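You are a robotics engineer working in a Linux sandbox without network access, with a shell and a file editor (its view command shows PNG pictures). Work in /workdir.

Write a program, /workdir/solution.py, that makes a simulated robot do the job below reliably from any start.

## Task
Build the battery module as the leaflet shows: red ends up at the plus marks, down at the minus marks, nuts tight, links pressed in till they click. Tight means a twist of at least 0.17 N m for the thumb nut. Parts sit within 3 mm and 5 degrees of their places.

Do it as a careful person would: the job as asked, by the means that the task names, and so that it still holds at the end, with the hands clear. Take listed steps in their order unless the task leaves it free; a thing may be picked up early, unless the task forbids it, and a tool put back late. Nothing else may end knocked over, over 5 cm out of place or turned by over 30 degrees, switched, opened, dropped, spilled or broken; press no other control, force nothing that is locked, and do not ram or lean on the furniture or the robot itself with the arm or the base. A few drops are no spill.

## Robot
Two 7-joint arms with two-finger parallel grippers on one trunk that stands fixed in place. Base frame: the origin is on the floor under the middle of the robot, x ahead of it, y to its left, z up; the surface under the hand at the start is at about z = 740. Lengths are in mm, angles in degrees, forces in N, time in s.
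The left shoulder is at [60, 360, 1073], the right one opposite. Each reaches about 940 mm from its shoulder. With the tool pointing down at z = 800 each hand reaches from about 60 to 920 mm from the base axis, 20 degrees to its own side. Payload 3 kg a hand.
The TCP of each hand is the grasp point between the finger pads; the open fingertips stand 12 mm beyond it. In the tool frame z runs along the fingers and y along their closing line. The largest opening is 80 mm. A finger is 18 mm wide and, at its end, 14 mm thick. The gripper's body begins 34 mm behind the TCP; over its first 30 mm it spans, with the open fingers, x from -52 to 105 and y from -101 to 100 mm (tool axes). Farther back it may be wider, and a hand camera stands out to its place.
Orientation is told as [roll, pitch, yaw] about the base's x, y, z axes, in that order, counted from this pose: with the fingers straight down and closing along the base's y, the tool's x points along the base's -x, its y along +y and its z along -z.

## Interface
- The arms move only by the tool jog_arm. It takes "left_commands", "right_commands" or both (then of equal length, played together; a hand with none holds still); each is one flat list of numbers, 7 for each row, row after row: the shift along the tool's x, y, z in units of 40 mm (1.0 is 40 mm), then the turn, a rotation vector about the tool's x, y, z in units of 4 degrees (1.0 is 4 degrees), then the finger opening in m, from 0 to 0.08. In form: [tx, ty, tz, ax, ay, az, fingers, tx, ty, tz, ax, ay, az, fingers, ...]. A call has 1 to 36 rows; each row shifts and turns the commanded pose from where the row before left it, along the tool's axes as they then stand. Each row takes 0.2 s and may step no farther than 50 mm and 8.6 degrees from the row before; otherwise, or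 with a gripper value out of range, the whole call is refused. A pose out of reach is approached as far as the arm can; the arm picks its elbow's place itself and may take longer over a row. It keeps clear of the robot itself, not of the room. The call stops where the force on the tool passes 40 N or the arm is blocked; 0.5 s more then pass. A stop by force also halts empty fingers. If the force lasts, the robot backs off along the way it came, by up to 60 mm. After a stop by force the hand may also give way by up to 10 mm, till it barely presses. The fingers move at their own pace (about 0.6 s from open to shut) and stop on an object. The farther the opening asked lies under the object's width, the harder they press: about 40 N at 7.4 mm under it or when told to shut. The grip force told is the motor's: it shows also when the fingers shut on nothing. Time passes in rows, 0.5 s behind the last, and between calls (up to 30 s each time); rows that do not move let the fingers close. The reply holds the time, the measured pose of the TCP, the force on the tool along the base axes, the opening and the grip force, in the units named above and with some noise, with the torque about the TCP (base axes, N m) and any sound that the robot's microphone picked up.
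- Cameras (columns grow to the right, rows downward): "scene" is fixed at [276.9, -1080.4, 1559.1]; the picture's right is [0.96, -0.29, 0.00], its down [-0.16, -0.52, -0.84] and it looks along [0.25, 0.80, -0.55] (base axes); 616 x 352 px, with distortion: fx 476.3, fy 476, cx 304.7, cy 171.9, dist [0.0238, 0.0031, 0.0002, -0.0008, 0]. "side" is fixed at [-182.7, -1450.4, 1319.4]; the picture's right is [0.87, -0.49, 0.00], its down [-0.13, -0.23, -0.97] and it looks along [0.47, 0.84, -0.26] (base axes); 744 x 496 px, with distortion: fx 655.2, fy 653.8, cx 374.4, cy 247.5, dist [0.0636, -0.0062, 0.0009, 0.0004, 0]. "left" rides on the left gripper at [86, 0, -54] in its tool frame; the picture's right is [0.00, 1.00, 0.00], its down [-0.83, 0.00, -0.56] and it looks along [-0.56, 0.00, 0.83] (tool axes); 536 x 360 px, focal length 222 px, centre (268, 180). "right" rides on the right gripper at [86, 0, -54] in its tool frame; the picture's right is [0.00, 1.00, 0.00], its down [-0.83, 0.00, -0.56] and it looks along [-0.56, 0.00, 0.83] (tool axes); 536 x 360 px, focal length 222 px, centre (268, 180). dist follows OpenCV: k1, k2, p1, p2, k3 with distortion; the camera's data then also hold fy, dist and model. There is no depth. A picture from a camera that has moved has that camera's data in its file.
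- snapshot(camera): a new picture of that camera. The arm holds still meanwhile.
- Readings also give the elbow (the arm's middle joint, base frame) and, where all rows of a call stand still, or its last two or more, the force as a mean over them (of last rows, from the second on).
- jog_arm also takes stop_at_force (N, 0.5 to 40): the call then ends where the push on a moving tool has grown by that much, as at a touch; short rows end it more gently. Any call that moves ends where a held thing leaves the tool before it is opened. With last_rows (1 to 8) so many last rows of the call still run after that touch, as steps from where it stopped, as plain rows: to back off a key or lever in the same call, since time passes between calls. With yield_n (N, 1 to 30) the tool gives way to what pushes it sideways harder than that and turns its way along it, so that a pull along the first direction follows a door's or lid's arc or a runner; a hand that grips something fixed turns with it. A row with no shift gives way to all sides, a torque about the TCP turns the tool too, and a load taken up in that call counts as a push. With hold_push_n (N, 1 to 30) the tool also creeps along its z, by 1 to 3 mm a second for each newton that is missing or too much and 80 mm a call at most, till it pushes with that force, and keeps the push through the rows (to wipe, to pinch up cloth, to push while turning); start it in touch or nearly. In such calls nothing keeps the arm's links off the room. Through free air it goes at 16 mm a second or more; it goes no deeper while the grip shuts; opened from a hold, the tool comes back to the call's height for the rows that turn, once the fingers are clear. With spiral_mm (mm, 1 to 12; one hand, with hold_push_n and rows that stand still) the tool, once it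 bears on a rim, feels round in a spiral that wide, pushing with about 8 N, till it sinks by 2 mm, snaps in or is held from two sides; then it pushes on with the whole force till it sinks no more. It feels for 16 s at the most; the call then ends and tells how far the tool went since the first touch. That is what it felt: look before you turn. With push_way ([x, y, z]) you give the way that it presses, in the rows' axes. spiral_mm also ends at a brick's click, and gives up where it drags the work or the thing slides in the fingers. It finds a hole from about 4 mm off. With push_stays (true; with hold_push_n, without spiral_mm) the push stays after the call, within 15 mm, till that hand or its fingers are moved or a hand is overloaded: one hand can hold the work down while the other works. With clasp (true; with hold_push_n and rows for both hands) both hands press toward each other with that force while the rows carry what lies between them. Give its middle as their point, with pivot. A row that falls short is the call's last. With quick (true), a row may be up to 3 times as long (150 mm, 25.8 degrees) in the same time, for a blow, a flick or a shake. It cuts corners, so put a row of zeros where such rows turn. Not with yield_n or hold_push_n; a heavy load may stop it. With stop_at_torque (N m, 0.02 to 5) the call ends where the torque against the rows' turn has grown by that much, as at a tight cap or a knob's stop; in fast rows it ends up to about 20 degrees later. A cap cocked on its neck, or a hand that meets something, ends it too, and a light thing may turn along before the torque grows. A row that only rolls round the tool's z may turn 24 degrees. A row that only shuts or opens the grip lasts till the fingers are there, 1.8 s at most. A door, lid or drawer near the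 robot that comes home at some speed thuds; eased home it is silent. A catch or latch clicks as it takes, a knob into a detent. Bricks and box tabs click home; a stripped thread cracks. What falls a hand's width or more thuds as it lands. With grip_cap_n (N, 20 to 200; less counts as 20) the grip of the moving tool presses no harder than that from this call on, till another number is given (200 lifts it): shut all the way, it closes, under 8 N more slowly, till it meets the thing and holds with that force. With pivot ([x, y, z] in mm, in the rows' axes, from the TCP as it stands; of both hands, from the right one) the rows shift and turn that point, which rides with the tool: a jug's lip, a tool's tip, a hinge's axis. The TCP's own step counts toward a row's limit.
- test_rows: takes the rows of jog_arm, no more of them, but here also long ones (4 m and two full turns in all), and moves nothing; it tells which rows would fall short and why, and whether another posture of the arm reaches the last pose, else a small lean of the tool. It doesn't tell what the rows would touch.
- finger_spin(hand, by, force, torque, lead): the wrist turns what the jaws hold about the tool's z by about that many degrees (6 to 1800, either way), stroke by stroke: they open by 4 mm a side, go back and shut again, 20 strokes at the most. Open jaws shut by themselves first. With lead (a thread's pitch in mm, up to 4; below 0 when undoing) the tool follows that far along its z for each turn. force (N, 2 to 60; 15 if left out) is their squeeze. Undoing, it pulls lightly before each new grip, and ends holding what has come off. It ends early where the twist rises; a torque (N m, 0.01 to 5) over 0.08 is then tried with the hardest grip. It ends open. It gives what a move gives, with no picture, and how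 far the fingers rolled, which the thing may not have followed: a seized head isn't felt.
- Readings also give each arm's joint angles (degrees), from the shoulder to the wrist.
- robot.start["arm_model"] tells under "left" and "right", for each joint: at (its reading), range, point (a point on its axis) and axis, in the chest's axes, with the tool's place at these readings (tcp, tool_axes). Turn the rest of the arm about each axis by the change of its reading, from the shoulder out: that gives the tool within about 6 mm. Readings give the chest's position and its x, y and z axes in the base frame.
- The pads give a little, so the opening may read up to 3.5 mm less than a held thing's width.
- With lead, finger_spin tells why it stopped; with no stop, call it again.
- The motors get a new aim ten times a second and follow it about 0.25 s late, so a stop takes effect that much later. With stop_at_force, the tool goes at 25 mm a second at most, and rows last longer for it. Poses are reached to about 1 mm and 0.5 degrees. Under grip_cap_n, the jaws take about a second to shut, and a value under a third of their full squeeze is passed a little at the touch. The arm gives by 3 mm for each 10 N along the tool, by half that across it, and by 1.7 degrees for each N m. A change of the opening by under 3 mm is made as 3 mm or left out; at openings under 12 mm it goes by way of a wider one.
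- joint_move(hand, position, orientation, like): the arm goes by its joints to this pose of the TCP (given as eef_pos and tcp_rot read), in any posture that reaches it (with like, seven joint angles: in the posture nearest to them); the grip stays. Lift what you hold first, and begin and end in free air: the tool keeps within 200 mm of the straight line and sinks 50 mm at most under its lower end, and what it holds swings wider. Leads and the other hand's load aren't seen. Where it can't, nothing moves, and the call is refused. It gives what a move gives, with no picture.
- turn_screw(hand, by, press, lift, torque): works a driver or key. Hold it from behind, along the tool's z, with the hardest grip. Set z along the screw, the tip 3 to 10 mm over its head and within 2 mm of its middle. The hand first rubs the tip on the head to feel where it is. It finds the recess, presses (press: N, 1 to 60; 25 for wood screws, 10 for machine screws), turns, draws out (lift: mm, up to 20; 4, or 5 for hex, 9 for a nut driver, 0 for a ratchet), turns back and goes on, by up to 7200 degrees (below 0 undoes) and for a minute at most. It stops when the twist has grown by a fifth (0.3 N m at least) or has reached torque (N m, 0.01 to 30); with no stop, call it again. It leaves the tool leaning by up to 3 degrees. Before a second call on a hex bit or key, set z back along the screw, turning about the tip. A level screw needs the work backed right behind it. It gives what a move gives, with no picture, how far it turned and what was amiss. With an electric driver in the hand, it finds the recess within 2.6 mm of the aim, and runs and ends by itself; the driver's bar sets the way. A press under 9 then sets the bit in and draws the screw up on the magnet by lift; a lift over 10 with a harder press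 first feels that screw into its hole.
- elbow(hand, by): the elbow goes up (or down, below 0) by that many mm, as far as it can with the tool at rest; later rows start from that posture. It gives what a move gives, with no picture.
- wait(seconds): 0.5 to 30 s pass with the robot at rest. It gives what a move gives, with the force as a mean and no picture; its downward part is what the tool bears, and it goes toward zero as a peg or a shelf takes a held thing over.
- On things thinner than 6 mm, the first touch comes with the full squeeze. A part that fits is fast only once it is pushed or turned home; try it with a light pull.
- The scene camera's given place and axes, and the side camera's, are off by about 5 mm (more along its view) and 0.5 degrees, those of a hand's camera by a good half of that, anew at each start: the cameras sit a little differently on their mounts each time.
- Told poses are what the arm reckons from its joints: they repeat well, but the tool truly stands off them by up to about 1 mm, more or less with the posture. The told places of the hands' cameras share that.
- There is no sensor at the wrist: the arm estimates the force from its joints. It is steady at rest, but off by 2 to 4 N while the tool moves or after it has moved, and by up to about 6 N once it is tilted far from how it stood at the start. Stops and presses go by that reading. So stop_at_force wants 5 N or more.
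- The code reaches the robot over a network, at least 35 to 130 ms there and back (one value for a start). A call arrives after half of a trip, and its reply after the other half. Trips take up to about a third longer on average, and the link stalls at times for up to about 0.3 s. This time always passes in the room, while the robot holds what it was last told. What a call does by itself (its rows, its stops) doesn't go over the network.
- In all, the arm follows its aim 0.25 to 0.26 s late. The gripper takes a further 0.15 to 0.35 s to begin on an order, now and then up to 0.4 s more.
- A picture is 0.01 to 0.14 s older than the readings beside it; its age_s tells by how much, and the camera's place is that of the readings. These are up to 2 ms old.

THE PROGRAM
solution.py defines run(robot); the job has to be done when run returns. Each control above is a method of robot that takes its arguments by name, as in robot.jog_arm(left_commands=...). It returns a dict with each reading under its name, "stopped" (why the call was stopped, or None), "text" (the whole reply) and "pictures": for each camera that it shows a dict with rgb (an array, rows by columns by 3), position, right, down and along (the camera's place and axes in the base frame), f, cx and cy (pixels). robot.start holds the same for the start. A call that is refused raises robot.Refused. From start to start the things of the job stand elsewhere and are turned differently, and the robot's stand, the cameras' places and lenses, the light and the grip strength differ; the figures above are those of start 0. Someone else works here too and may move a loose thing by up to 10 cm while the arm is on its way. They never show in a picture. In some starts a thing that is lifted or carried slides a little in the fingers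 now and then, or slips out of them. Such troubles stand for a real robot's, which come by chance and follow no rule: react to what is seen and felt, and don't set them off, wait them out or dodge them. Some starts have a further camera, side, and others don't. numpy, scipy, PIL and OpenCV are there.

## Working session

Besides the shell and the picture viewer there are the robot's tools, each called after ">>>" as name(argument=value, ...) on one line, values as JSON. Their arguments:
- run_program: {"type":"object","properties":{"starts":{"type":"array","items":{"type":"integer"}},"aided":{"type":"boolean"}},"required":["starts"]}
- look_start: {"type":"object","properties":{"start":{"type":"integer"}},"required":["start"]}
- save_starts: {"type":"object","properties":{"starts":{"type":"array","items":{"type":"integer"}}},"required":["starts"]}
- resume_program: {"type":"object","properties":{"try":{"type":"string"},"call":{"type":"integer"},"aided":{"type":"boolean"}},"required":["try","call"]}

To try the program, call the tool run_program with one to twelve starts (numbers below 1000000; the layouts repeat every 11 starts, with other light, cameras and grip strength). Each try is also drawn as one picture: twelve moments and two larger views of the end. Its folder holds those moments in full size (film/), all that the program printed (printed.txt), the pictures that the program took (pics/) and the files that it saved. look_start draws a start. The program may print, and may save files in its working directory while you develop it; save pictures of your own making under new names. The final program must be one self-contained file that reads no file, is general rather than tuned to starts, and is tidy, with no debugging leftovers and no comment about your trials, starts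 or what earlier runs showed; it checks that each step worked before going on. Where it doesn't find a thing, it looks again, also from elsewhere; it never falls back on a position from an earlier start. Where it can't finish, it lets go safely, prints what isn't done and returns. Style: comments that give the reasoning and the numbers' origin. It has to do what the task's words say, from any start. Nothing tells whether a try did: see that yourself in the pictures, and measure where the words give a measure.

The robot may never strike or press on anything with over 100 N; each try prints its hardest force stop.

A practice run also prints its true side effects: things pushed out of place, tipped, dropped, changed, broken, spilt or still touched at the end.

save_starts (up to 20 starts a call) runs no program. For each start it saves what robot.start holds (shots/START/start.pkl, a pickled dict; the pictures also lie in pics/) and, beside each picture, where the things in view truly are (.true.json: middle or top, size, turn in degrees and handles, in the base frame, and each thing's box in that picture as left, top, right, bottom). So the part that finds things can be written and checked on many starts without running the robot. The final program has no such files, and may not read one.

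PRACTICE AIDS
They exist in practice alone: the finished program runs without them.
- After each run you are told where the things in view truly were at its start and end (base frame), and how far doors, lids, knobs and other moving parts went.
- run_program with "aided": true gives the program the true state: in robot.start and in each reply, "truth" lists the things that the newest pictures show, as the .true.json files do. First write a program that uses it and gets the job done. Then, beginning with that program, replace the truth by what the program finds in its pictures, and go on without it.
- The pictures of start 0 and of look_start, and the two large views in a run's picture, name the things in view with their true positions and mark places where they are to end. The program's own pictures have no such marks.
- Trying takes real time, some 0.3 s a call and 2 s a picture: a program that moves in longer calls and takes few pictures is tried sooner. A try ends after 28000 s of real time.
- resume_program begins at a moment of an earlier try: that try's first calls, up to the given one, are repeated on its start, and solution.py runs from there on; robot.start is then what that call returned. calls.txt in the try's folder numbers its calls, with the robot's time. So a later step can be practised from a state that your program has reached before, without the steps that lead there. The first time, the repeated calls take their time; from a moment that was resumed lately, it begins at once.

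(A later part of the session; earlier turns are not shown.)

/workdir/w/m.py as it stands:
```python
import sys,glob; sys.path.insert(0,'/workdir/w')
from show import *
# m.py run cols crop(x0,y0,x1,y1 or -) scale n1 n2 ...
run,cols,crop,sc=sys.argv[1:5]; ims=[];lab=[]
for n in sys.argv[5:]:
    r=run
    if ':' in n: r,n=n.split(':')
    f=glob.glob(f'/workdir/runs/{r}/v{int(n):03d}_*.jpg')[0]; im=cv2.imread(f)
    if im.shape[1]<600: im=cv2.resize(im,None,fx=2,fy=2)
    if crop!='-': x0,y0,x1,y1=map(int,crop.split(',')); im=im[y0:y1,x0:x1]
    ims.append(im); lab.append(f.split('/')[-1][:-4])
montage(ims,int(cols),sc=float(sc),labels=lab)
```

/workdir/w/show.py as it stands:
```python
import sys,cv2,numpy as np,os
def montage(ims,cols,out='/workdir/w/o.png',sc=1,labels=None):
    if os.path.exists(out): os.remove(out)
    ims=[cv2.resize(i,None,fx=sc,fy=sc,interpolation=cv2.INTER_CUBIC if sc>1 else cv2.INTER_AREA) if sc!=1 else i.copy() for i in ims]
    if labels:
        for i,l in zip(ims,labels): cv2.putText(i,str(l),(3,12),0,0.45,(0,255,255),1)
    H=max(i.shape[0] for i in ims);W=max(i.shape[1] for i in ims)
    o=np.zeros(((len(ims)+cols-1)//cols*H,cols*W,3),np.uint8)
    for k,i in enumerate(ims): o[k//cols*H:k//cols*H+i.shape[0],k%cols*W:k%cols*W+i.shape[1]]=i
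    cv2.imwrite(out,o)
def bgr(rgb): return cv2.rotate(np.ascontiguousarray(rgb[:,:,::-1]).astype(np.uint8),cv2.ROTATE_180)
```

>>> run_program(starts=[33,34,35,36,37,38,39,40,41,42,43,47], aided=true)

```text
start 33: the program ran to its end; ended at 1168 s after 571 calls; force stops 0; side effects: none; picture: runs/023_start33/film.png
truly, at the start (base frame, mm): lithium cell middle [820.0, 248.0, 775.0], turned 160.0 degrees; lithium cell middle [818.0, 129.0, 775.0], turned 54.0 degrees; lithium cell middle [640.0, 93.0, 780.0], turned -90.0 degrees; lithium cell middle [750.0, 177.0, 780.0], turned -90.0 degrees; lithium cell middle [789.0, 35.0, 775.0], turned -61.0 degrees; lithium cell middle [750.0, 93.0, 780.0], turned -90.0 degrees; top frame middle [534.0, -29.0, 747.0], turned 40.0 degrees; thumb nut middle [575.0, -384.0, 748.0], turned -82.0 degrees; thumb nut middle [813.0, -242.0, 748.0], turned -20.0 degrees; cell link middle [652.0, -283.0, 748.0], turned -161.0 degrees; cell link middle [723.0, -274.0, 748.0], turned -18.0 degrees; cell link middle [821.0, -191.0, 748.0], turned 180.0 degrees
truly, at the end (base frame, mm): 
cell 1: the link was let go for the test
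link 3-4: the link was let go for the test
link 3-4: the link was let go for the test
The battery module is built.

start 34: the program ran to its end; ended at 1399 s after 712 calls; force stops 0; side effects: none; picture: runs/023_start34/film.png
truly, at the start (base frame, mm): lithium cell middle [444.0, 226.0, 775.0], turned 97.0 degrees; lithium cell middle [586.0, 53.0, 775.0], turned 142.0 degrees; lithium cell middle [590.0, 243.0, 780.0], turned -90.0 degrees; lithium cell middle [700.0, 327.0, 780.0], turned -90.0 degrees; lithium cell middle [560.0, 400.0, 775.0], turned 75.0 degrees; lithium cell middle [700.0, 243.0, 780.0], turned -90.0 degrees; top frame middle [472.0, 162.0, 747.0], turned -7.0 degrees; thumb nut middle [555.0, -235.0, 748.0], turned 19.0 degrees; thumb nut middle [486.0, -241.0, 748.0], turned -80.0 degrees; cell link middle [488.0, 57.0, 748.0], turned 12.0 degrees; cell link middle [552.0, -82.0, 748.0], turned -110.0 degrees; cell link middle [664.0, -170.0, 751.0], turned -62.0 degrees; leaflet middle [874.0, -62.0, 873.0], turned -96.0 degrees
truly, at the end (base frame, mm): lithium cell middle [670.0, 63.0, 789.0], turned 97.0 degrees; lithium cell middle [670.0, 115.0, 789.0], turned 142.0 degrees; lithium cell middle [670.0, 90.0, 789.0], turned -180.0 degrees; lithium cell middle [670.0, 37.0, 789.0], turned -90.0 degrees; lithium cell middle [670.0, 11.0, 789.0], turned 75.0 degrees; lithium cell middle [670.0, -15.0, 789.0], turned -24.0 degrees; top frame middle [670.0, 50.0, 823.0], turned -90.0 degrees; thumb nut middle [670.0, -48.0, 839.0], turned 79.0 degrees; thumb nut middle [670.0, 148.0, 839.0], turned -22.0 degrees; cell link middle [670.0, 102.0, 836.0], turned -90.0 degrees; cell link middle [670.0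, 50.0, 836.0], turned 90.0 degrees; cell link middle [670.0, -2.0, 836.0], turned 90.0 degrees
cell 2: the cell was let go for the test
cell 2: the cell was let go for the test
left thumb nut: the thumb nut was let go for the test
link 1-2: the link was let go for the test
link 3-4: the link was let go for the test
link 3-4: the link was let go for the test
link 3-4: the link was let go for the test
The battery module is built.

start 35: the program ran to its end; ended at 920 s after 476 calls; force stops 0; side effects: none; picture: runs/023_start35/film.png
truly, at the start (base frame, mm): lithium cell middle [579.0, 183.0, 775.0], turned -20.0 degrees; lithium cell middle [647.0, 139.0, 775.0], turned -34.0 degrees; lithium cell middle [640.0, 243.0, 780.0], turned -90.0 degrees; lithium cell middle [750.0, 327.0, 780.0], turned -90.0 degrees; lithium cell middle [695.0, 213.0, 775.0], turned -22.0 degrees; lithium cell middle [750.0, 243.0, 780.0], turned -90.0 degrees; top frame middle [476.0, 92.0, 747.0], turned -168.0 degrees; thumb nut middle [752.0, -302.0, 748.0], turned 124.0 degrees; thumb nut middle [720.0, -195.0, 748.0], turned -142.0 degrees; cell link middle [628.0, 13.0, 748.0], turned -98.0 degrees; cell link middle [649.0, -118.0, 748.0], turned 46.0 degrees; cell link middle [729.0, -127.0, 748.0], turned 108.0 degrees; leaflet middle [956.0, -22.0, 873.0], turned -79.0 degrees
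truly, at the end (base frame, mm): 
cell 4: the cell was let go for the test
cell 6: no cell is found
cell 6: no cell is found
cell 6: no cell is found
cell 6: no cell is found
cell 6: no cell is found
cell 6: no cell is found
Giving up: six tries have failed. Not done: cell 6, top frame, right thumb nut, left thumb nut, link 1-2, link 3-4, link 5-6

start 36: the program ran to its end; ended at 1283 s after 599 calls; force stops 0; side effects: none; picture: runs/023_start36/film.png
truly, at the start (base frame, mm): lithium cell middle [667.0, 102.0, 775.0], turned 161.0 degrees; lithium cell middle [777.0, 340.0, 775.0], turned 9.0 degrees; lithium cell middle [690.0, 193.0, 780.0], turned -90.0 degrees; lithium cell middle [800.0, 277.0, 780.0], turned -90.0 degrees; lithium cell middle [901.0, 383.0, 775.0], turned 152.0 degrees; lithium cell middle [800.0, 193.0, 780.0], turned -90.0 degrees; top frame middle [557.0, 83.0, 747.0], turned 77.0 degrees; thumb nut middle [574.0, -153.0, 748.0], turned 107.0 degrees; thumb nut middle [757.0, -268.0, 748.0], turned 12.0 degrees; cell link middle [673.0, -133.0, 748.0], turned 39.0 degrees; cell link middle [669.0, -57.0, 748.0], turned -179.0 degrees; cell link middle [754.0, -160.0, 748.0], turned -153.0 degrees
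truly, at the end (base frame, mm): lithium cell middle [770.0, 65.0, 789.0], turned 168.0 degrees; lithium cell middle [770.0, 13.0, 789.0], turned 84.0 degrees; lithium cell middle [770.0, 39.0, 789.0], turned -105.0 degrees; lithium cell middle [770.0, -13.0, 789.0], turned -97.0 degrees; lithium cell middle [770.0, -38.0, 789.0], turned 104.0 degrees; lithium cell middle [770.0, -65.0, 789.0], turned -131.0 degrees; top frame middle [770.0, 0.0, 823.0], turned 90.0 degrees; thumb nut middle [770.0, 98.0, 839.0], turned -19.0 degrees; thumb nut middle [770.0, -98.0, 839.0], turned 68.0 degrees; cell link middle [770.0, -52.0, 836.0], turned 90.0 degrees; cell link middle [770.0, 52.0, 836.0], turned -90.0 degrees; cell link middle [770.0, 0.0, 836.0], turned -90.0 degrees
cell 1: the cell was let go for the test
cell 2: the cell was let go for the test
link 1-2: the link was let go for the test
The battery module is built.

start 37: the program ran to its end; ended at 1415 s after 732 calls; force stops 0; side effects: none; picture: runs/023_start37/film.png
truly, at the start (base frame, mm): lithium cell middle [761.0, 28.0, 775.0], turned 56.0 degrees; lithium cell middle [524.0, 124.0, 775.0], turned 104.0 degrees; lithium cell middle [590.0, 193.0, 780.0], turned -90.0 degrees; lithium cell middle [700.0, 277.0, 780.0], turned -90.0 degrees; lithium cell middle [761.0, 137.0, 775.0], turned -43.0 degrees; lithium cell middle [700.0, 193.0, 780.0], turned -90.0 degrees; top frame middle [500.0, -53.0, 747.0], turned -128.0 degrees; thumb nut middle [715.0, -323.0, 748.0], turned -179.0 degrees; thumb nut middle [767.0, -218.0, 748.0], turned 53.0 degrees; cell link middle [471.0, -191.0, 748.0], turned -103.0 degrees; cell link middle [625.0, -209.0, 751.0],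 turned -110.0 degrees; cell link middle [712.0, -162.0, 748.0], turned 97.0 degrees
truly, at the end (base frame, mm): lithium cell middle [670.0, -38.0, 789.0], turned -21.0 degrees; lithium cell middle [670.0, 13.0, 789.0], turned 134.0 degrees; lithium cell middle [670.0, -13.0, 789.0], turned -90.0 degrees; lithium cell middle [670.0, -65.0, 789.0], turned -90.0 degrees; lithium cell middle [670.0, 65.0, 789.0], turned 167.0 degrees; lithium cell middle [670.0, 39.0, 789.0], turned 165.0 degrees; top frame middle [670.0, 0.0, 823.0], turned -90.0 degrees; thumb nut middle [670.0, 98.0, 839.0], turned 131.0 degrees; thumb nut middle [670.0, -98.0, 839.0], turned 113.0 degrees; cell link middle [670.0, 0.0, 836.0], turned -90.0 degrees; cell link middle [670.0, 52.0, 836.0], turned -90.0 degrees; cell link middle [671.0, -52.0, 836.0], turned -90.0 degrees
cell 1: the cell was let go for the test
cell 1: the cell was let go for the test
cell 5: the cell was let go for the test
cell 5: the cell was let go for the test
link 3-4: the link was let go for the test
link 5-6: the link was let go for the test
The battery module is built.

start 38: the program ran to its end; ended at 1057 s after 614 calls; force stops 0; side effects: none; picture: runs/023_start38/film.png
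truly, at the start (base frame, mm): lithium cell middle [638.0, 202.0, 775.0], turned -38.0 degrees; lithium cell middle [760.0, 213.0, 775.0], turned 88.0 degrees; lithium cell middle [690.0, 243.0, 780.0], turned -90.0 degrees; lithium cell middle [800.0, 327.0, 780.0], turned -90.0 degrees; lithium cell middle [857.0, 149.0, 775.0], turned 112.0 degrees; lithium cell middle [800.0, 243.0, 780.0], turned -90.0 degrees; top frame middle [607.0, 12.0, 747.0], turned -47.0 degrees; thumb nut middle [731.0, -284.0, 748.0], turned 115.0 degrees; thumb nut middle [855.0, -208.0, 748.0], turned 53.0 degrees; cell link middle [572.0, -146.0, 748.0], turned 159.0 degrees; cell link middle [767.0, -117.0, 748.0], turned -167.0 degrees; cell link middle [859.0, -1.0, 748.0], turned 73.0 degrees
truly, at the end (base frame, mm): lithium cell middle [770.0, 63.0, 789.0], turned 53.0 degrees; lithium cell middle [770.0, 11.0, 789.0], turned -134.0 degrees; lithium cell middle [603.0, 72.0, 760.0], turned 4.0 degrees; lithium cell middle [800.0, 327.0, 780.0], turned -90.0 degrees; lithium cell middle [770.0, 116.0, 789.0], turned 172.0 degrees; lithium cell middle [770.0, 89.0, 789.0], turned -137.0 degrees; top frame middle [606.0, 11.0, 747.0], turned -47.0 degrees; thumb nut middle [731.0, -284.0, 748.0], turned 115.0 degrees; thumb nut middle [855.0, -208.0, 748.0], turned 53.0 degrees; cell link middle [572.0, -146.0, 748.0], turned 159.0 degrees; cell link middle [767.0, -117.0, 748.0], turned -167.0 degrees; cell link middle [760.0, 450.0, 748.0], turned -179.0 degrees
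cell 3: the cell was let go for the test
cell 5: the cell slipped out of the fingers
cell 5: the cell was let go for the test
cell 5: the cell was let go for the test
cell 5: the cell was let go for the test
cell 5: the cell was let go for the test
cell 4: the cell was let go for the test
cell 4: the cell is not where it was
cell 4: the cell is not where it was
cell 4: the cell is not where it was
cell 4: the cell is not where it was
cell 4: the cell is not where it was
Giving up: six tries have failed. Not done: cell 4, cell 6, top frame, right thumb nut, left thumb nut, link 1-2, link 3-4, link 5-6

start 39: the program ran to its end; ended at 1531 s after 792 calls; force stops 0; side effects: none; picture: runs/023_start39/film.png
truly, at the start (base frame, mm): lithium cell middle [496.0, -121.0, 775.0], turned -82.0 degrees; lithium cell middle [801.0, 97.0, 775.0], turned 43.0 degrees; lithium cell middle [590.0, 93.0, 780.0], turned -90.0 degrees; lithium cell middle [700.0, 177.0, 780.0], turned -90.0 degrees; lithium cell middle [553.0, 42.0, 775.0], turned -167.0 degrees; lithium cell middle [700.0, 93.0, 780.0], turned -90.0 degrees; top frame middle [756.0, -192.0, 747.0], turned 94.0 degrees; thumb nut middle [447.0, -261.0, 748.0], turned 93.0 degrees; thumb nut middle [589.0, -376.0, 748.0], turned -87.0 degrees; cell link middle [469.0, -196.0, 748.0], turned 159.0 degrees; cell link middle [667.0, -321.0, 748.0], turned 166.0 degrees; cell link middle [610.0, -255.0, 748.0], turned -62.0 degrees; leaflet middle [904.0, -160.0, 873.0], turned -93.0 degrees
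truly, at the end (base frame, mm): lithium cell middle [670.0, -138.0, 789.0], turned -89.0 degrees; lithium cell middle [670.0, -35.0, 789.0], turned 92.0 degrees; lithium cell middle [670.0, -113.0, 789.0], turned 0.0 degrees; lithium cell middle [670.0, -164.0, 789.0], turned 77.0 degrees; lithium cell middle [670.0, -87.0, 789.0], turned -107.0 degrees; lithium cell middle [670.0, -61.0, 789.0], turned 165.0 degrees; top frame middle [670.0, -99.0, 823.0], turned 90.0 degrees; thumb nut middle [670.0, -2.0, 839.0], turned 57.0 degrees; thumb nut middle [670.0, -198.0, 839.0], turned -115.0 degrees; cell link middle [670.0, -47.0, 836.0], turned -90.0 degrees; cell link middle [670.0, -151.0, 836.0], turned -90.0 degrees; cell link middle [670.0, -99.0, 836.0], turned 90.0 degrees
cell 5: the cell was let go for the test
cell 5: the cell was let go for the test
cell 5: the cell slipped out of the fingers
cell 5: the cell was let go for the test
cell 5: the cell was let go for the test
cell 6: the cell was let go for the test
link 3-4: the link was let go for the test
The battery module is built.

start 40: the program ran to its end; ended at 1376 s after 643 calls; force stops 0; side effects: none; picture: runs/023_start40/film.png
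truly, at the start (base frame, mm): lithium cell middle [769.0, 44.0, 775.0], turned -156.0 degrees; lithium cell middle [488.0, 55.0, 775.0], turned -154.0 degrees; lithium cell middle [590.0, 93.0, 780.0], turned -90.0 degrees; lithium cell middle [700.0, 177.0, 780.0], turned -90.0 degrees; lithium cell middle [750.0, -65.0, 775.0], turned 117.0 degrees; lithium cell middle [700.0, 93.0, 780.0], turned -90.0 degrees; top frame middle [463.0, -93.0, 747.0], turned -83.0 degrees; thumb nut middle [599.0, -379.0, 748.0], turned 17.0 degrees; thumb nut middle [781.0, -369.0, 748.0], turned 98.0 degrees; cell link middle [482.0, -313.0, 748.0], turned -176.0 degrees; cell link middle [580.0, -218.0, 748.0], turned 25.0 degrees; cell link middle [759.0, -119.0, 748.0], turned -153.0 degrees
truly, at the end (base frame, mm): lithium cell middle [670.0, -87.0, 789.0], turned 159.0 degrees; lithium cell middle [670.0, -138.0, 789.0], turned -167.0 degrees; lithium cell middle [714.0, 292.0, 751.0], turned -97.0 degrees; lithium cell middle [700.0, 177.0, 780.0], turned -90.0 degrees; lithium cell middle [670.0, -35.0, 789.0], turned 116.0 degrees; lithium cell middle [568.0, 241.0, 751.0], turned -127.0 degrees; top frame middle [463.0, -93.0, 747.0], turned -83.0 degrees; thumb nut middle [599.0, -379.0, 748.0], turned 17.0 degrees; thumb nut middle [781.0, -369.0, 748.0], turned 98.0 degrees; cell link middle [482.0, -313.0, 748.0], turned -176.0 degrees; cell link middle [580.0, -218.0, 748.0], turned 25.0 degrees; cell link middle [660.0, -299.0, 748.0], turned -150.0 degrees
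cell 1: the link slipped out of the fingers
cell 1: the top frame is not where it was
cell 5: the cell was let go for the test
cell 2: the cell was let go for the test
cell 2: the cell slipped out of the fingers
cell 2: the cell is not where it was
cell 2: the cell was let go for the test
cell 2: the cell was let go for the test
cell 2: the cell was let go for the test
Giving up: six tries have failed. Not done: cell 2, cell 4, cell 6, top frame, right thumb nut, left thumb nut, link 1-2, link 3-4, link 5-6

start 41: the program ran to its end; ended at 712 s after 387 calls; force stops 0; side effects: none; picture: runs/023_start41/film.png
truly, at the start (base frame, mm): lithium cell middle [865.0, 114.0, 775.0], turned -84.0 degrees; lithium cell middle [603.0, 282.0, 775.0], turned -114.0 degrees; lithium cell middle [690.0, 193.0, 780.0], turned -90.0 degrees; lithium cell middle [800.0, 277.0, 780.0], turned -90.0 degrees; lithium cell middle [949.0, 277.0, 775.0], turned 59.0 degrees; lithium cell middle [800.0, 193.0, 780.0], turned -90.0 degrees; top frame middle [599.0, 80.0, 747.0], turned 110.0 degrees; thumb nut middle [758.0, -338.0, 748.0], turned 41.0 degrees; thumb nut middle [633.0, -325.0, 748.0], turned -78.0 degrees; cell link middle [649.0, -93.0, 748.0], turned 74.0 degrees; cell link middle [705.0, -186.0, 748.0], turned -100.0 degrees; cell link middle [869.0, -163.0, 748.0], turned -49.0 degrees
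truly, at the end (base frame, mm): 
cell 1: the cell was let go for the test
cell 2: the cell slipped out of the fingers
cell 6: no cell can be taken
cell 6: no cell can be taken
cell 6: no cell can be taken
cell 6: no cell can be taken
cell 6: no cell can be taken
cell 6: no cell can be taken
Giving up: six tries have failed. Not done: cell 6, top frame, right thumb nut, left thumb nut, link 1-2, link 3-4, link 5-6

start 42: the program ran to its end; ended at 1553 s after 792 calls; force stops 0; side effects: none; picture: runs/023_start42/film.png
truly, at the start (base frame, mm): lithium cell middle [753.0, -6.0, 775.0], turned -2.0 degrees; lithium cell middle [584.0, 77.0, 775.0], turned 101.0 degrees; lithium cell middle [590.0, 193.0, 780.0], turned -90.0 degrees; lithium cell middle [700.0, 277.0, 780.0], turned -90.0 degrees; lithium cell middle [414.0, 210.0, 775.0], turned -47.0 degrees; lithium cell middle [700.0, 193.0, 780.0], turned -90.0 degrees; top frame middle [486.0, -19.0, 747.0], turned 104.0 degrees; thumb nut middle [447.0, -174.0, 748.0], turned -41.0 degrees; thumb nut middle [757.0, -336.0, 748.0], turned -152.0 degrees; cell link middle [595.0, -256.0, 748.0], turned 54.0 degrees; cell link middle [632.0, -174.0, 748.0], turned -153.0 degrees; cell link middle [754.0, -146.0, 748.0], turned 156.0 degrees; leaflet middle [922.0, -82.0, 873.0], turned -98.0 degrees
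truly, at the end (base frame, mm): 
cell 1: the link was let go for the test
cell 1: the cell was let go for the test
cell 1: the cell slipped out of the fingers
cell 1: the cell was let go for the test
cell 1: the cell was let go for the test
link 1-2: the link was let go for the test
link 1-2: the right arm did not get through: stopped in row 4 (right hand): the force on the tool changed by as much as was asked; the commanded pose now lies on the row's line, as far along as the tool got
link 5-6: the link was let go for the test
The battery module is built.

start 43: the program ran to its end; ended at 750 s after 395 calls; force stops 0; side effects: none; picture: runs/023_start43/film.png
truly, at the start (base frame, mm): lithium cell middle [859.0, 186.0, 775.0], turned 21.0 degrees; lithium cell middle [583.0, 335.0, 775.0], turned 177.0 degrees; lithium cell middle [690.0, 243.0, 780.0], turned -90.0 degrees; lithium cell middle [800.0, 327.0, 780.0], turned -90.0 degrees; lithium cell middle [747.0, 254.0, 775.0], turned -78.0 degrees; lithium cell middle [800.0, 243.0, 780.0], turned -90.0 degrees; top frame middle [509.0, 87.0, 747.0], turned -41.0 degrees; thumb nut middle [625.0, -251.0, 748.0], turned -166.0 degrees; thumb nut middle [770.0, -172.0, 748.0], turned -131.0 degrees; cell link middle [540.0, -75.0, 748.0], turned -10.0 degrees; cell link middle [678.0, -164.0, 748.0], turned 157.0 degrees; cell link middle [709.0, -101.0, 748.0], turned -21.0 degrees
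truly, at the end (base frame, mm): 
cell 4: the cell was let go for the test
cell 4: the cell was let go for the test
cell 6: the cell was let go for the test
cell 6: no cell can be taken
cell 6: no cell can be taken
cell 6: no cell can be taken
cell 6: no cell can be taken
cell 6: no cell can be taken
Giving up: six tries have failed. Not done: cell 6, top frame, right thumb nut, left thumb nut, link 1-2, link 3-4, link 5-6

start 47: the program ran to its end; ended at 966 s after 514 calls; force stops 0; side effects: none; picture: runs/023_start47/film.png
truly, at the start (base frame, mm): lithium cell middle [668.0, 102.0, 775.0], turned 161.0 degrees; lithium cell middle [778.0, 340.0, 775.0], turned 9.0 degrees; lithium cell middle [690.0, 193.0, 780.0], turned -90.0 degrees; lithium cell middle [800.0, 277.0, 780.0], turned -90.0 degrees; lithium cell middle [901.0, 382.0, 775.0], turned 152.0 degrees; lithium cell middle [800.0, 193.0, 780.0], turned -90.0 degrees; top frame middle [557.0, 83.0, 747.0], turned 77.0 degrees; thumb nut middle [574.0, -154.0, 748.0], turned 107.0 degrees; thumb nut middle [757.0, -268.0, 748.0], turned 12.0 degrees; cell link middle [673.0, -134.0, 748.0], turned 39.0 degrees; cell link middle [669.0, -58.0, 748.0], turned -179.0 degrees; cell link middle [754.0, -161.0, 748.0], turned -153.0 degrees
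truly, at the end (base frame, mm): lithium cell middle [770.0, 65.0, 789.0], turned 100.0 degrees; lithium cell middle [770.0, 13.0, 789.0], turned 69.0 degrees; lithium cell middle [770.0, 39.0, 789.0], turned -164.0 degrees; lithium cell middle [770.0, -13.0, 789.0], turned 180.0 degrees; lithium cell middle [980.0, 344.0, 751.0], turned -109.0 degrees; lithium cell middle [770.0, -39.0, 789.0], turned 165.0 degrees; top frame middle [557.0, 83.0, 747.0], turned 77.0 degrees; thumb nut middle [574.0, -154.0, 748.0], turned 107.0 degrees; thumb nut middle [757.0, -268.0, 748.0], turned 12.0 degrees; cell link middle [673.0, -134.0, 748.0], turned 39.0 degrees; cell link middle [669.0, -58.0, 748.0], turned -179.0 degrees; cell link middle [754.0, -161.0, 748.0], turned -153.0 degrees
cell 5: the cell slipped out of the fingers
cell 5: the cell was let go for the test
cell 5: no sure grasp is found for the cell
cell 5: the cell slipped out of the fingers
cell 5: the cell was let go for the test
cell 2: the cell was let go for the test
cell 6: no cell can be taken
cell 6: no cell can be taken
cell 6: no cell can be taken
cell 6: no cell can be taken
cell 6: no cell can be taken
cell 6: no cell can be taken
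Giving up: six tries have failed. Not done: cell 6, top frame, right thumb nut, left thumb nut, link 1-2, link 3-4, link 5-6
```

```bash
cd /workdir; grep -h FAIL w/rnd[AB].out; grep -i -h "hardest" runs/023_start*/log.txt | cut -c1-200 | head; for s in 35 38 41 43 47; do echo "== $s"; grep "DROPPED\|TROUBLE\|left the tool" runs/023_start$s/log.txt | cut -c1-170 | head -16; grep "found" runs/023_start$s/log.txt | tail -17 | grep "cell\|leaflet\|holder"; ls runs/023_start$s/v*survey.jpg | tail -1; done
```

```text
2 FAIL link 5-6 no link can be taken [] [770. -50.] [[78.0, -65.0]] 102s
91 FAIL cell 6 no cell can be taken [] [770. -50.] [[159.0, 137.0]] 7s
== 35
 258.4 DROPPED cell [689. 120. 920.] left joints allow a turn about the tool's z of: [170.0, -210.0] | heard: thud
 258.4 TROUBLE the cell was let go for the test
 395.6 TROUBLE no cell is found
 472.5 TROUBLE no cell is found
 581.5 TROUBLE no cell is found
 684.7 TROUBLE no cell is found
 784.8 TROUBLE no cell is found
 886.3 TROUBLE no cell is found
 886.3   found holder [719.9  50.5 740. ] tilt 0.0 yaw 90.0
 886.3   found leaflet [858.5 -41.1 739.8] tilt 89.9 yaw 10.8
 886.3   found cell [719.8 115.5 789. ] tilt 0.0 yaw 90.0
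 886.3   found cell [719.9  63.5 789. ] tilt 0.0 yaw 90.0
 886.3   found cell [719.9  11.5 789. ] tilt 0.0 yaw 90.0
 886.3   found cell [719.8  89.5 789. ] tilt 180.0 yaw 90.0
 886.3   found cell [719.9  37.5 789. ] tilt 180.0 yaw 90.0
 886.3 TROUBLE no cell is found
runs/023_start35/v146_survey.jpg
== 38
 185.4 DROPPED cell [763. 176. 940.] left joints allow a turn about the tool's z of: [170.0, -200.0] | heard: thud
 185.4 TROUBLE the cell was let go for the test
 334.3     go l [560.3 290.8 921. ] [   0.  -15. -105.] miss [-209.9  279.8   72.2    0.2   -0.   -59.7] w 0.0 F [-1. -0.  2.] j [17, 43, -113]  stopped in row 4 (left ha
 334.3 TROUBLE the cell slipped out of the fingers
 400.8 DROPPED cell [602. 272. 822.] left joints allow a turn about the tool's z of: [90.0, -310.0]
 400.8 TROUBLE the cell was let go for the test
 493.0 DROPPED cell [544. 219. 816.] left joints allow a turn about the tool's z of: [220.0, -200.0]
 493.0 TROUBLE the cell was let go for the test
 555.7 DROPPED cell [554. 210. 811.] left joints allow a turn about the tool's z of: [220.0, -190.0]
 555.7 TROUBLE the cell was let go for the test
 613.5 DROPPED cell [569. 191. 812.] left joints allow a turn about the tool's z of: [260.0, -160.0]
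 613.5 TROUBLE the cell was let go for the test
 751.6 DROPPED cell [771.  36. 920.] left joints allow a turn about the tool's z of: [160.0, -190.0]
 751.6 TROUBLE the cell was let go for the test
 809.5 TROUBLE the cell is not where it was
 869.8 TROUBLE the cell is not where it was
1018.7   found holder [770.1  50.1 740. ] tilt 0.0 yaw 90.0
1018.7   found leaflet [939.7  75.8 741.8] tilt 90.0 yaw -13.0
1018.7   found cell [770.  115.1 789. ] tilt 0.0 yaw 90.0
1018.7   found cell [770.1  63.1 789. ] tilt 0.0 yaw 90.0
1018.7   found cell [770.1  11.1 789. ] tilt 0.0 yaw 90.0
1018.7   found cell [770.   89.1 789. ] tilt 180.0 yaw 90.0
1018.7   found cell [799.6 327.1 780. ] tilt 179.9 yaw -70.0
1018.7   found cell [602.8  71.5 759.6] tilt 74.4 yaw -51.0
runs/023_start38/v110_survey.jpg
== 41
 144.3 DROPPED cell [769.  65. 880.] left joints allow a turn about the tool's z of: [140.0, -220.0] | heard: thud
 144.3 TROUBLE the cell was let go for the test
 325.5     go l [799.1 192.1 942.4] [-0. -6. 15.] miss [ 29.3 153.2  92.9  -0.7   0.1 104.9] w 0.0 F [ 1. -1.  1.] j [-9, 56, 33]  stopped in row 4 (left hand): the held 
 325.5 TROUBLE the cell slipped out of the fingers
 439.7 TROUBLE no cell can be taken
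 474.0 TROUBLE no cell can be taken
 530.7 TROUBLE no cell can be taken
 582.7 TROUBLE no cell can be taken
 635.8 TROUBLE no cell can be taken
 687.4 TROUBLE no cell can be taken
 687.4   found holder [769.9  -0.2 740. ] tilt 0.0 yaw 90.1
 687.4   found leaflet [935.8 -35.2 739.7] tilt 90.0 yaw -8.0
 687.4   found cell [769.8  64.8 789. ] tilt 0.0 yaw 90.1
 687.4   found cell [769.9  12.8 789. ] tilt 0.0 yaw 90.1
 687.4   found cell [769.9 -39.2 789. ] tilt 0.0 yaw 90.1
 687.4   found cell [769.8  38.8 789. ] tilt 180.0 yaw 90.1
 687.4   found cell [769.9 -13.2 789. ] tilt 180.0 yaw 90.1
 687.4   found cell [936.8 122.1 750.4] tilt 89.6 yaw -177.0
runs/023_start41/v071_survey.jpg
== 43
 257.2 DROPPED cell [739. 120. 919.] left joints allow a turn about the tool's z of: [160.0, -200.0] | heard: thud, thud
 257.2 TROUBLE the cell was let go for the test
 355.8 DROPPED cell [770.  39. 920.] left joints allow a turn about the tool's z of: [150.0, -200.0] | heard: thud, thud
 355.8 TROUBLE the cell was let go for the test
 496.7 DROPPED cell [784. 128. 939.] left joints allow a turn about the tool's z of: [220.0, -140.0] | heard: thud
 496.7 TROUBLE the cell was let go for the test
 526.7 TROUBLE no cell can be taken
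 575.6 TROUBLE no cell can be taken
 626.8 TROUBLE no cell can be taken
 678.0 TROUBLE no cell can be taken
 724.5 TROUBLE no cell can be taken
 724.5   found holder [770.5  50.4 740. ] tilt 0.0 yaw 90.0
 724.5   found leaflet [937.4  80.4 740.2] tilt 90.4 yaw -13.0
 724.5   found cell [770.4 115.4 789. ] tilt 0.0 yaw 90.0
 724.5   found cell [770.5  63.4 789. ] tilt 0.0 yaw 90.0
 724.5   found cell [770.5  11.4 789. ] tilt 0.0 yaw 90.0
 724.5   found cell [770.4  89.4 789. ] tilt 180.0 yaw 90.0
 724.5   found cell [770.5  37.4 789. ] tilt 180.0 yaw 90.0
 724.5   found cell [935.5 171.8 750.4] tilt 90.3 yaw -170.8
runs/023_start43/v074_survey.jpg
== 47
 170.3     go l [900.2 382.1 919.1] [  0. -24.   0.] miss [130.4 421.2  70.2   0.1  -0.   45.1] w 0.0 F [ 1. -1. -0.] j [8, 36, -5]  stopped in row 4 (left hand): the hel
 170.3 TROUBLE the cell slipped out of the fingers
 240.9 DROPPED cell [851. 290. 900.] left joints allow a turn about the tool's z of: [130.0, -230.0] | heard: thud
 240.9 TROUBLE the cell was let go for the test
 298.9 TROUBLE no sure grasp is found for the cell
 420.9     go r [ 557.8 -299.7  806.4] [-6. -3. 64.] miss [-82.  -25.5 -37.8  74.9 -22.5 -17.9] w 0.0 F [-0.  1.  1.] j [18, 13, -70]  stopped in row 4 (right hand): the 
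 420.9 TROUBLE the cell slipped out of the fingers
 477.7 DROPPED cell [ 575. -262.  803.] right joints allow a turn about the tool's z of: [220.0, -190.0] | stopped in row 4 (right hand): the held thing left the tool; th
 477.7 TROUBLE the cell was let go for the test
 616.8 DROPPED cell [770.  38. 881.] left joints allow a turn about the tool's z of: [160.0, -190.0]
 616.8 TROUBLE the cell was let go for the test
 721.7 TROUBLE no cell can be taken
 760.4 TROUBLE no cell can be taken
 803.9 TROUBLE no cell can be taken
 846.1 TROUBLE no cell can be taken
 893.2 TROUBLE no cell can be taken
 940.5   found holder [769.8  -0.1 740. ] tilt 0.0 yaw 89.9
 940.5   found leaflet [938.1   4.1 738.8] tilt 90.1 yaw 13.6
 940.5   found cell [769.9  64.9 789. ] tilt 0.0 yaw 89.9
 940.5   found cell [769.9  12.9 789. ] tilt 0.0 yaw 89.9
 940.5   found cell [769.8 -39.1 789. ] tilt 0.0 yaw 89.9
 940.5   found cell [769.9  38.9 789. ] tilt 180.0 yaw 89.9
 940.5   found cell [769.8 -13.1 789. ] tilt 180.0 yaw 89.9
 940.5   found cell [978.6 342.9 750.6] tilt 90.2 yaw -109.9
runs/023_start47/v101_survey.jpg
```

```bash
cd /workdir && python3 - <<'EOF'
import cv2,numpy as np
ims=[]
for s in (35,38,41,43,47,40):
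    im=cv2.imread(f'runs/023_start{s}/film.png')[615:985,0:640]
    im=cv2.resize(im[60:330,200:600],None,fx=1.6,fy=1.6,interpolation=cv2.INTER_CUBIC); cv2.putText(im,str(s),(5,25),0,.8,(0,0,255),2); ims.append(im)
cv2.imwrite('w/o.png',np.vstack([np.hstack(ims[i:i+2]) for i in (0,2,4)]))
EOF
```

```text
(no output)
```

View /workdir/w/o.png

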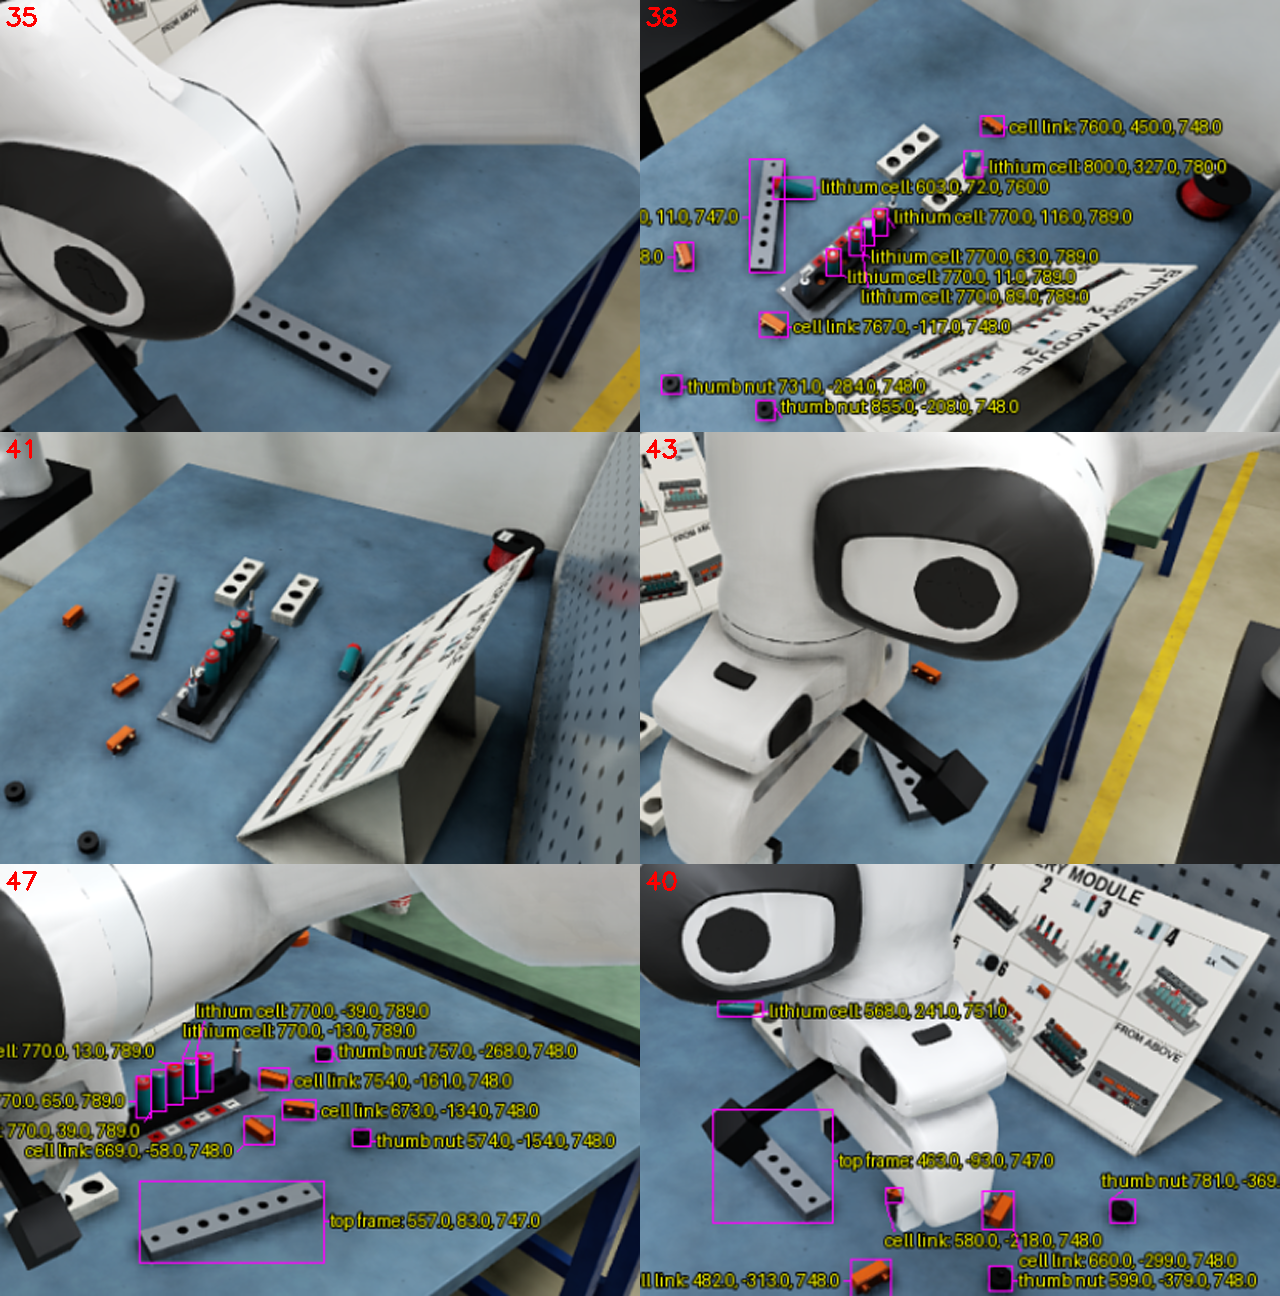

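```bash
cd /workdir && python3 w/m.py 023_start35 4 - 0.45 $(seq 133 146) && cp w/o.png w/o1.png; ls runs/023_start38/v*close.jpg | tail -5; grep -A12 "close#" runs/023_start38/log.txt | tail -42 | cut -c1-150
```

```text
runs/023_start38/v083_close.jpg
runs/023_start38/v090_close.jpg
runs/023_start38/v097_close.jpg
runs/023_start38/v104_close.jpg
runs/023_start38/v111_close.jpg
--
 929.6   close#97 cell q 0.48 [603.   71.4 758.4] tilt 75.9 yaw -52.0 moved [ 0.2 -0.2 -1.4]
 929.6      cand cell 0.3 (array([552.7,  36.8, 750.6]), 90) True
 929.6      cand cell 0.22 (array([552.7,  32.5, 750.4]), 90) True
 929.6      cand cell 0.26 (array([550.5,  31.1, 750.6]), 90) True
 929.6      cand cell 0.23 (array([635.7, 105.1, 786.8]), 127) False
 929.6      cand cell 0.17 (array([653.7, 105. , 784.9]), 132) False
 929.6      cand cell 0.19 (array([616. ,  81.5, 750.5]), 90) False
 929.6      cand cell 0.27 (array([551.4,  41.3, 750.4]), 90) False
 929.6      cand cell 0.21 (array([630.2,  91.6, 782.7]), 131) False
 929.6      cand cell 0.17 (array([633.8,  92.1, 784.5]), 138) False
 929.6      cand cell 0.19 (array([614.1,  84. , 783.7]), 130) False
 929.6 TROUBLE the cell is not where it was
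 934.0     TEXT elbow left hand out of reach, approached as far as the arm can: row 1
--
 983.7   close#104 cell q 0.47 [603.   71.7 758.4] tilt 75.3 yaw -51.2 moved [-0.   0.2 -1.2]
 983.7      cand cell 0.31 (array([545.6,  31. , 750.6]), 90) True
 983.7      cand cell 0.28 (array([547.6,  31.5, 750.4]), 90) True
 983.7      cand cell 0.39 (array([548.8,  35.5, 749.3]), 84) True
 983.7      cand cell 0.2 (array([624.8,  91.6, 780.1]), 127) False
 983.7      cand cell 0.22 (array([610.2,  90.4, 792. ]), 101) False
 983.7      cand cell 0.2 (array([619.4,  84.9, 750.5]), 90) False
 983.7      cand cell 0.25 (array([554.9,  32.3, 750.6]), 90) False
 983.7      cand cell 0.17 (array([603.5,  71.9, 774.9]), 0) False
 983.7      cand cell 0.2 (array([647.3, 119.1, 785.9]), 124) False
 983.7      cand cell 0.2 (array([619.5,  85. , 750.5]), 90) False
 983.7      cand cell 0.19 (array([616.7,  82.4, 750.5]), 91) False
 983.7      cand cell 0.28 (array([552.5,  34.3, 750.5]), 90) False
--
1046.5   close#111 cell q 0.42 [602.7  71.4 758.4] tilt 74.7 yaw -51.2 moved [-0.1 -0.1 -1.2]
1046.5      cand cell 0.31 (array([554.2,  34.8, 750.4]), 90) True
1046.5      cand cell 0.25 (array([542.2,  23.3, 750.5]), 90) True
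1046.5      cand cell 0.32 (array([640.7, 116.6, 795.4]), 109) False
1046.5      cand cell 0.27 (array([658.2, 121.1, 789.9]), 123) False
1046.5      cand cell 0.23 (array([631.7,  98.1, 781.6]), 133) False
1046.5      cand cell 0.18 (array([616.8,  89.1, 785. ]), 112) False
1046.5      cand cell 0.31 (array([554.4,  35.5, 750.4]), 90) False
1046.5      cand cell 0.16 (array([600.2,  69. , 774.8]), 1) False
1046.5      cand cell 0.19 (array([582.7,  59.6, 781.9]), 123) False
1046.5      cand cell 0.33 (array([543. ,  27.6, 750.4]), 89) False
1046.5      cand cell 0.35 (array([657.2,  95.4, 806. ]), 92) False
1046.5      cand cell 0.2 (array([650.6, 119.8, 780.9]), 139) False
```

View /workdir/w/o1.png

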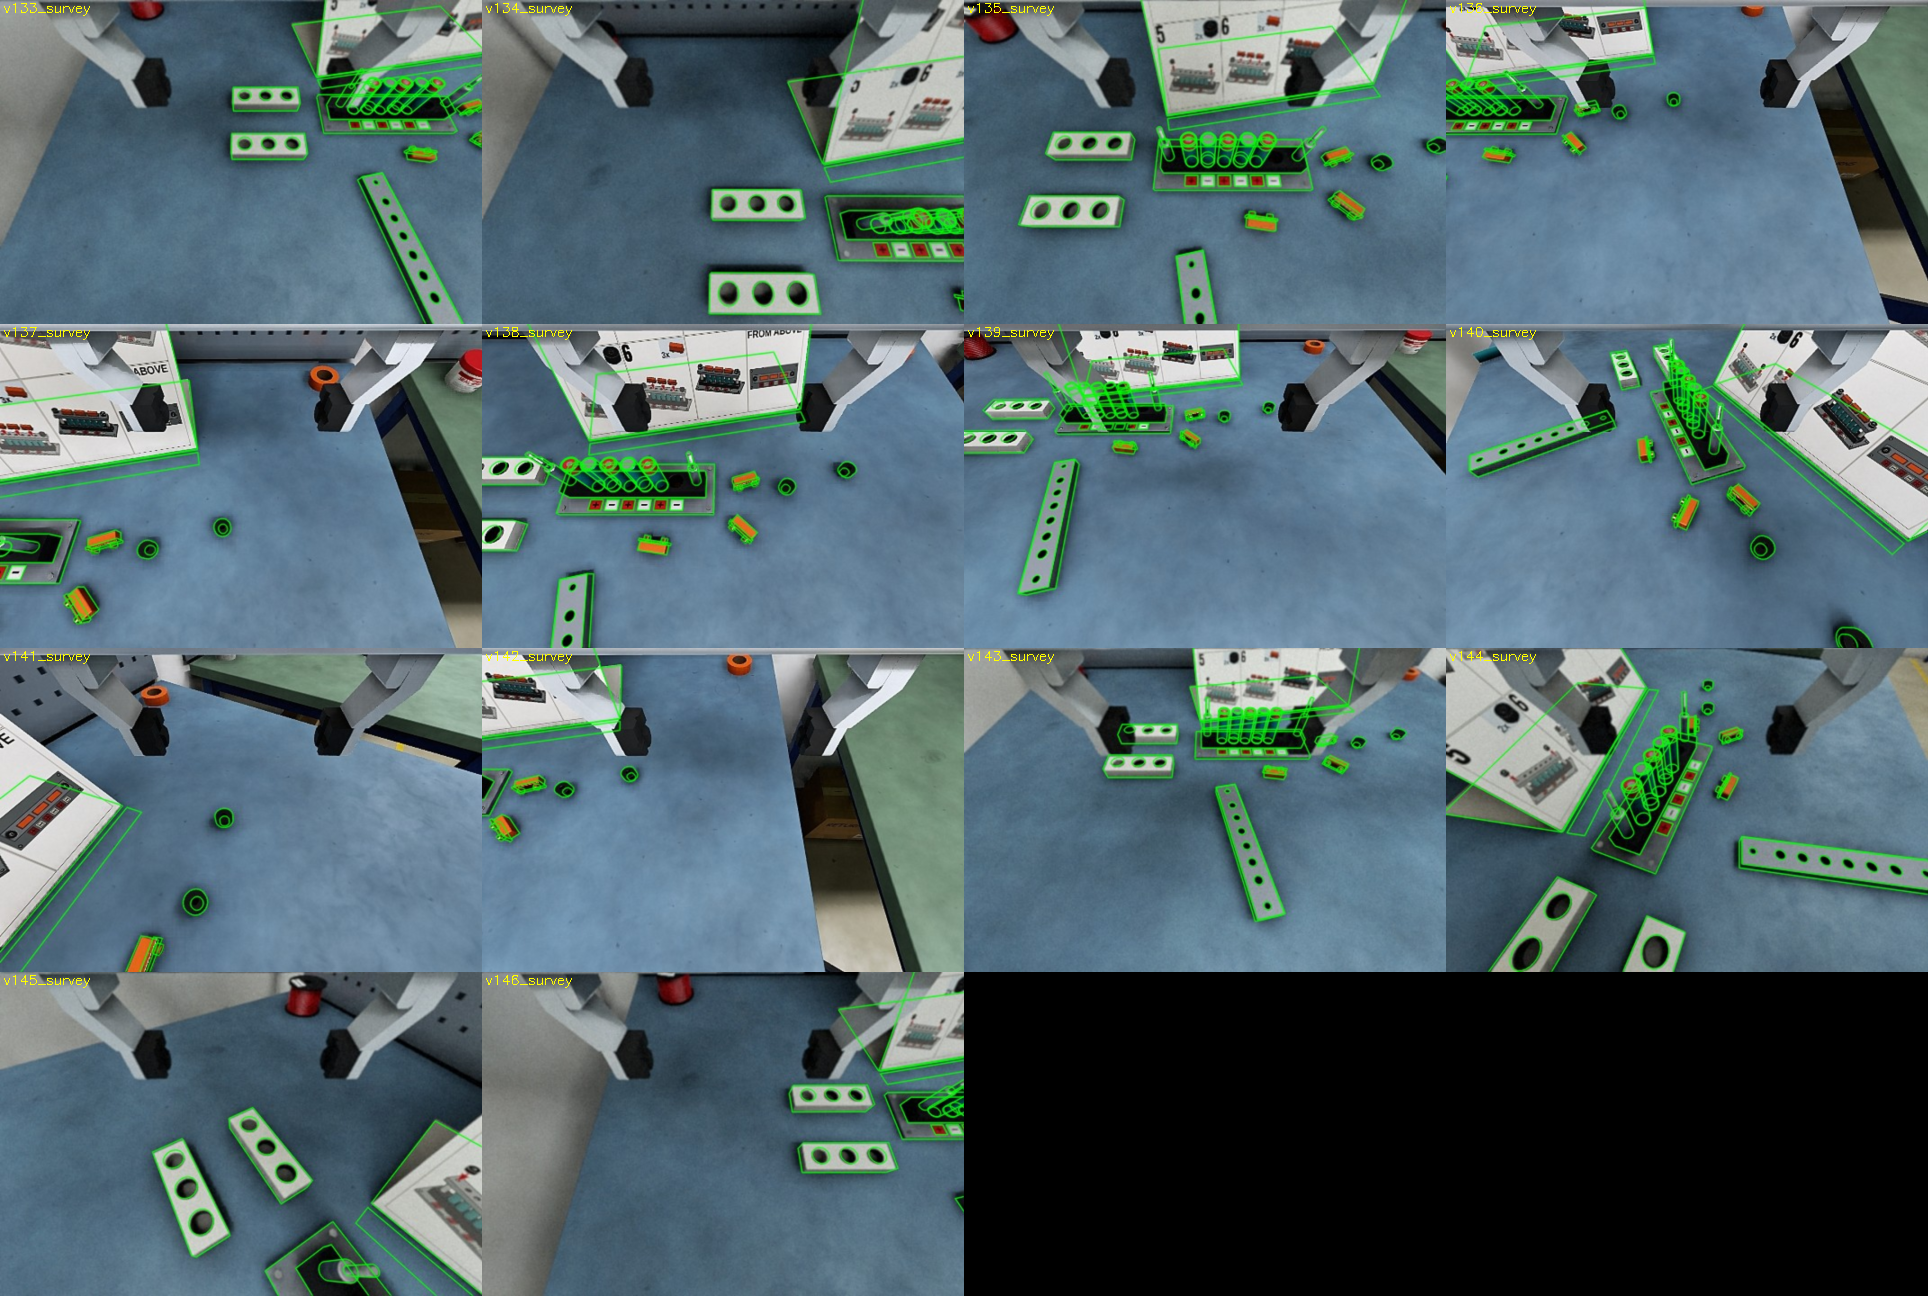

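```bash
cd /workdir && python3 w/m.py 023_start38 2 - 0.6 83 90 97 023_start35:140; grep "move left\|move right" runs/023_start38/log.txt | tail -6; cat w/off.py
```

```text
 739.4   move left cell pick [690.  243.2 809. ] lean 3 yaw -90 open 37.0 -> SEAT [770.1  37.1 818. ] lean 3 yaw -90
 797.3   move left cell pick [610.3  77.2 757.3] lean 32 yaw -141 open 37.0 -> table [560.1 210.1 785. ] lean 75 yaw 90
 860.1   move left cell pick [606.   73.6 758.1] lean 34 yaw -141 open 37.0 -> table [560.1 210.1 778.2] lean 72 yaw -120
 919.6   move left cell pick [610.4  77.6 757.2] lean 31 yaw -142 open 37.0 -> table [560.1 210.2 785. ] lean 75 yaw 90
 963.9   move left cell pick [610.5  77.5 763.4] lean 37 yaw -141 open 37.0 -> table [556.9 204.6 783.2] lean 69 yaw -120
1035.1   move left cell pick [624.5  89.  757.2] lean 31 yaw -141 open 37.0 -> table [560.1 205.  802.6] lean 75 yaw -90
import sys; ARGS=sys.argv[1:]; sys.argv=['x','a','b']
exec(open('/workdir/w/dry.py').read().split("if __name__")[0])
def job_at(st):
    job=Job(R()); f=lambda L:[Thing(SH[n],p) for n,p in L]
    job.holder=Thing(holder_shape(),st['holder']); job.scenery,job.built,job.loose=f(st['scenery']),f(st['built']),f(st['loose'])
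    job.list_goals(np.array([0,1,0,1,0,1],bool)); job.goals=job.goals[len(job.built):]; job.park=lambda but=None:0
    return job
def states(run): return pickle.load(open(f'/workdir/runs/{run}/states.pkl','rb'))
def topmap(things,name='',tools=(),sc=2,c=(740,0)):
    im=np.full((700,1000,3),255,np.uint8)
    P=lambda p:np.c_[500-sc*(p[:,1]-c[1]),350-sc*(p[:,0]-c[0])].astype(np.int32)
    C={'cell':(150,150,0),'link':(0,120,255),'thumb nut':(0,0,0)}
    for t in things:
        for p in t.shape.solids: cv2.polylines(im,[cv2.convexHull(P(carry(t.pose,p.corners)))],True,C.get(t.shape.name,(120,120,120)),1,cv2.LINE_AA)
    for T,o in tools:
        for b in hand_boxes(o)[:11]: cv2.polylines(im,[cv2.convexHull(P(carry(T,block(*b).corners)))],True,(0,0,255),1,cv2.LINE_AA)
    cv2.putText(im,name,(40,30),0,1,(0,0,255),2)
    return im
```

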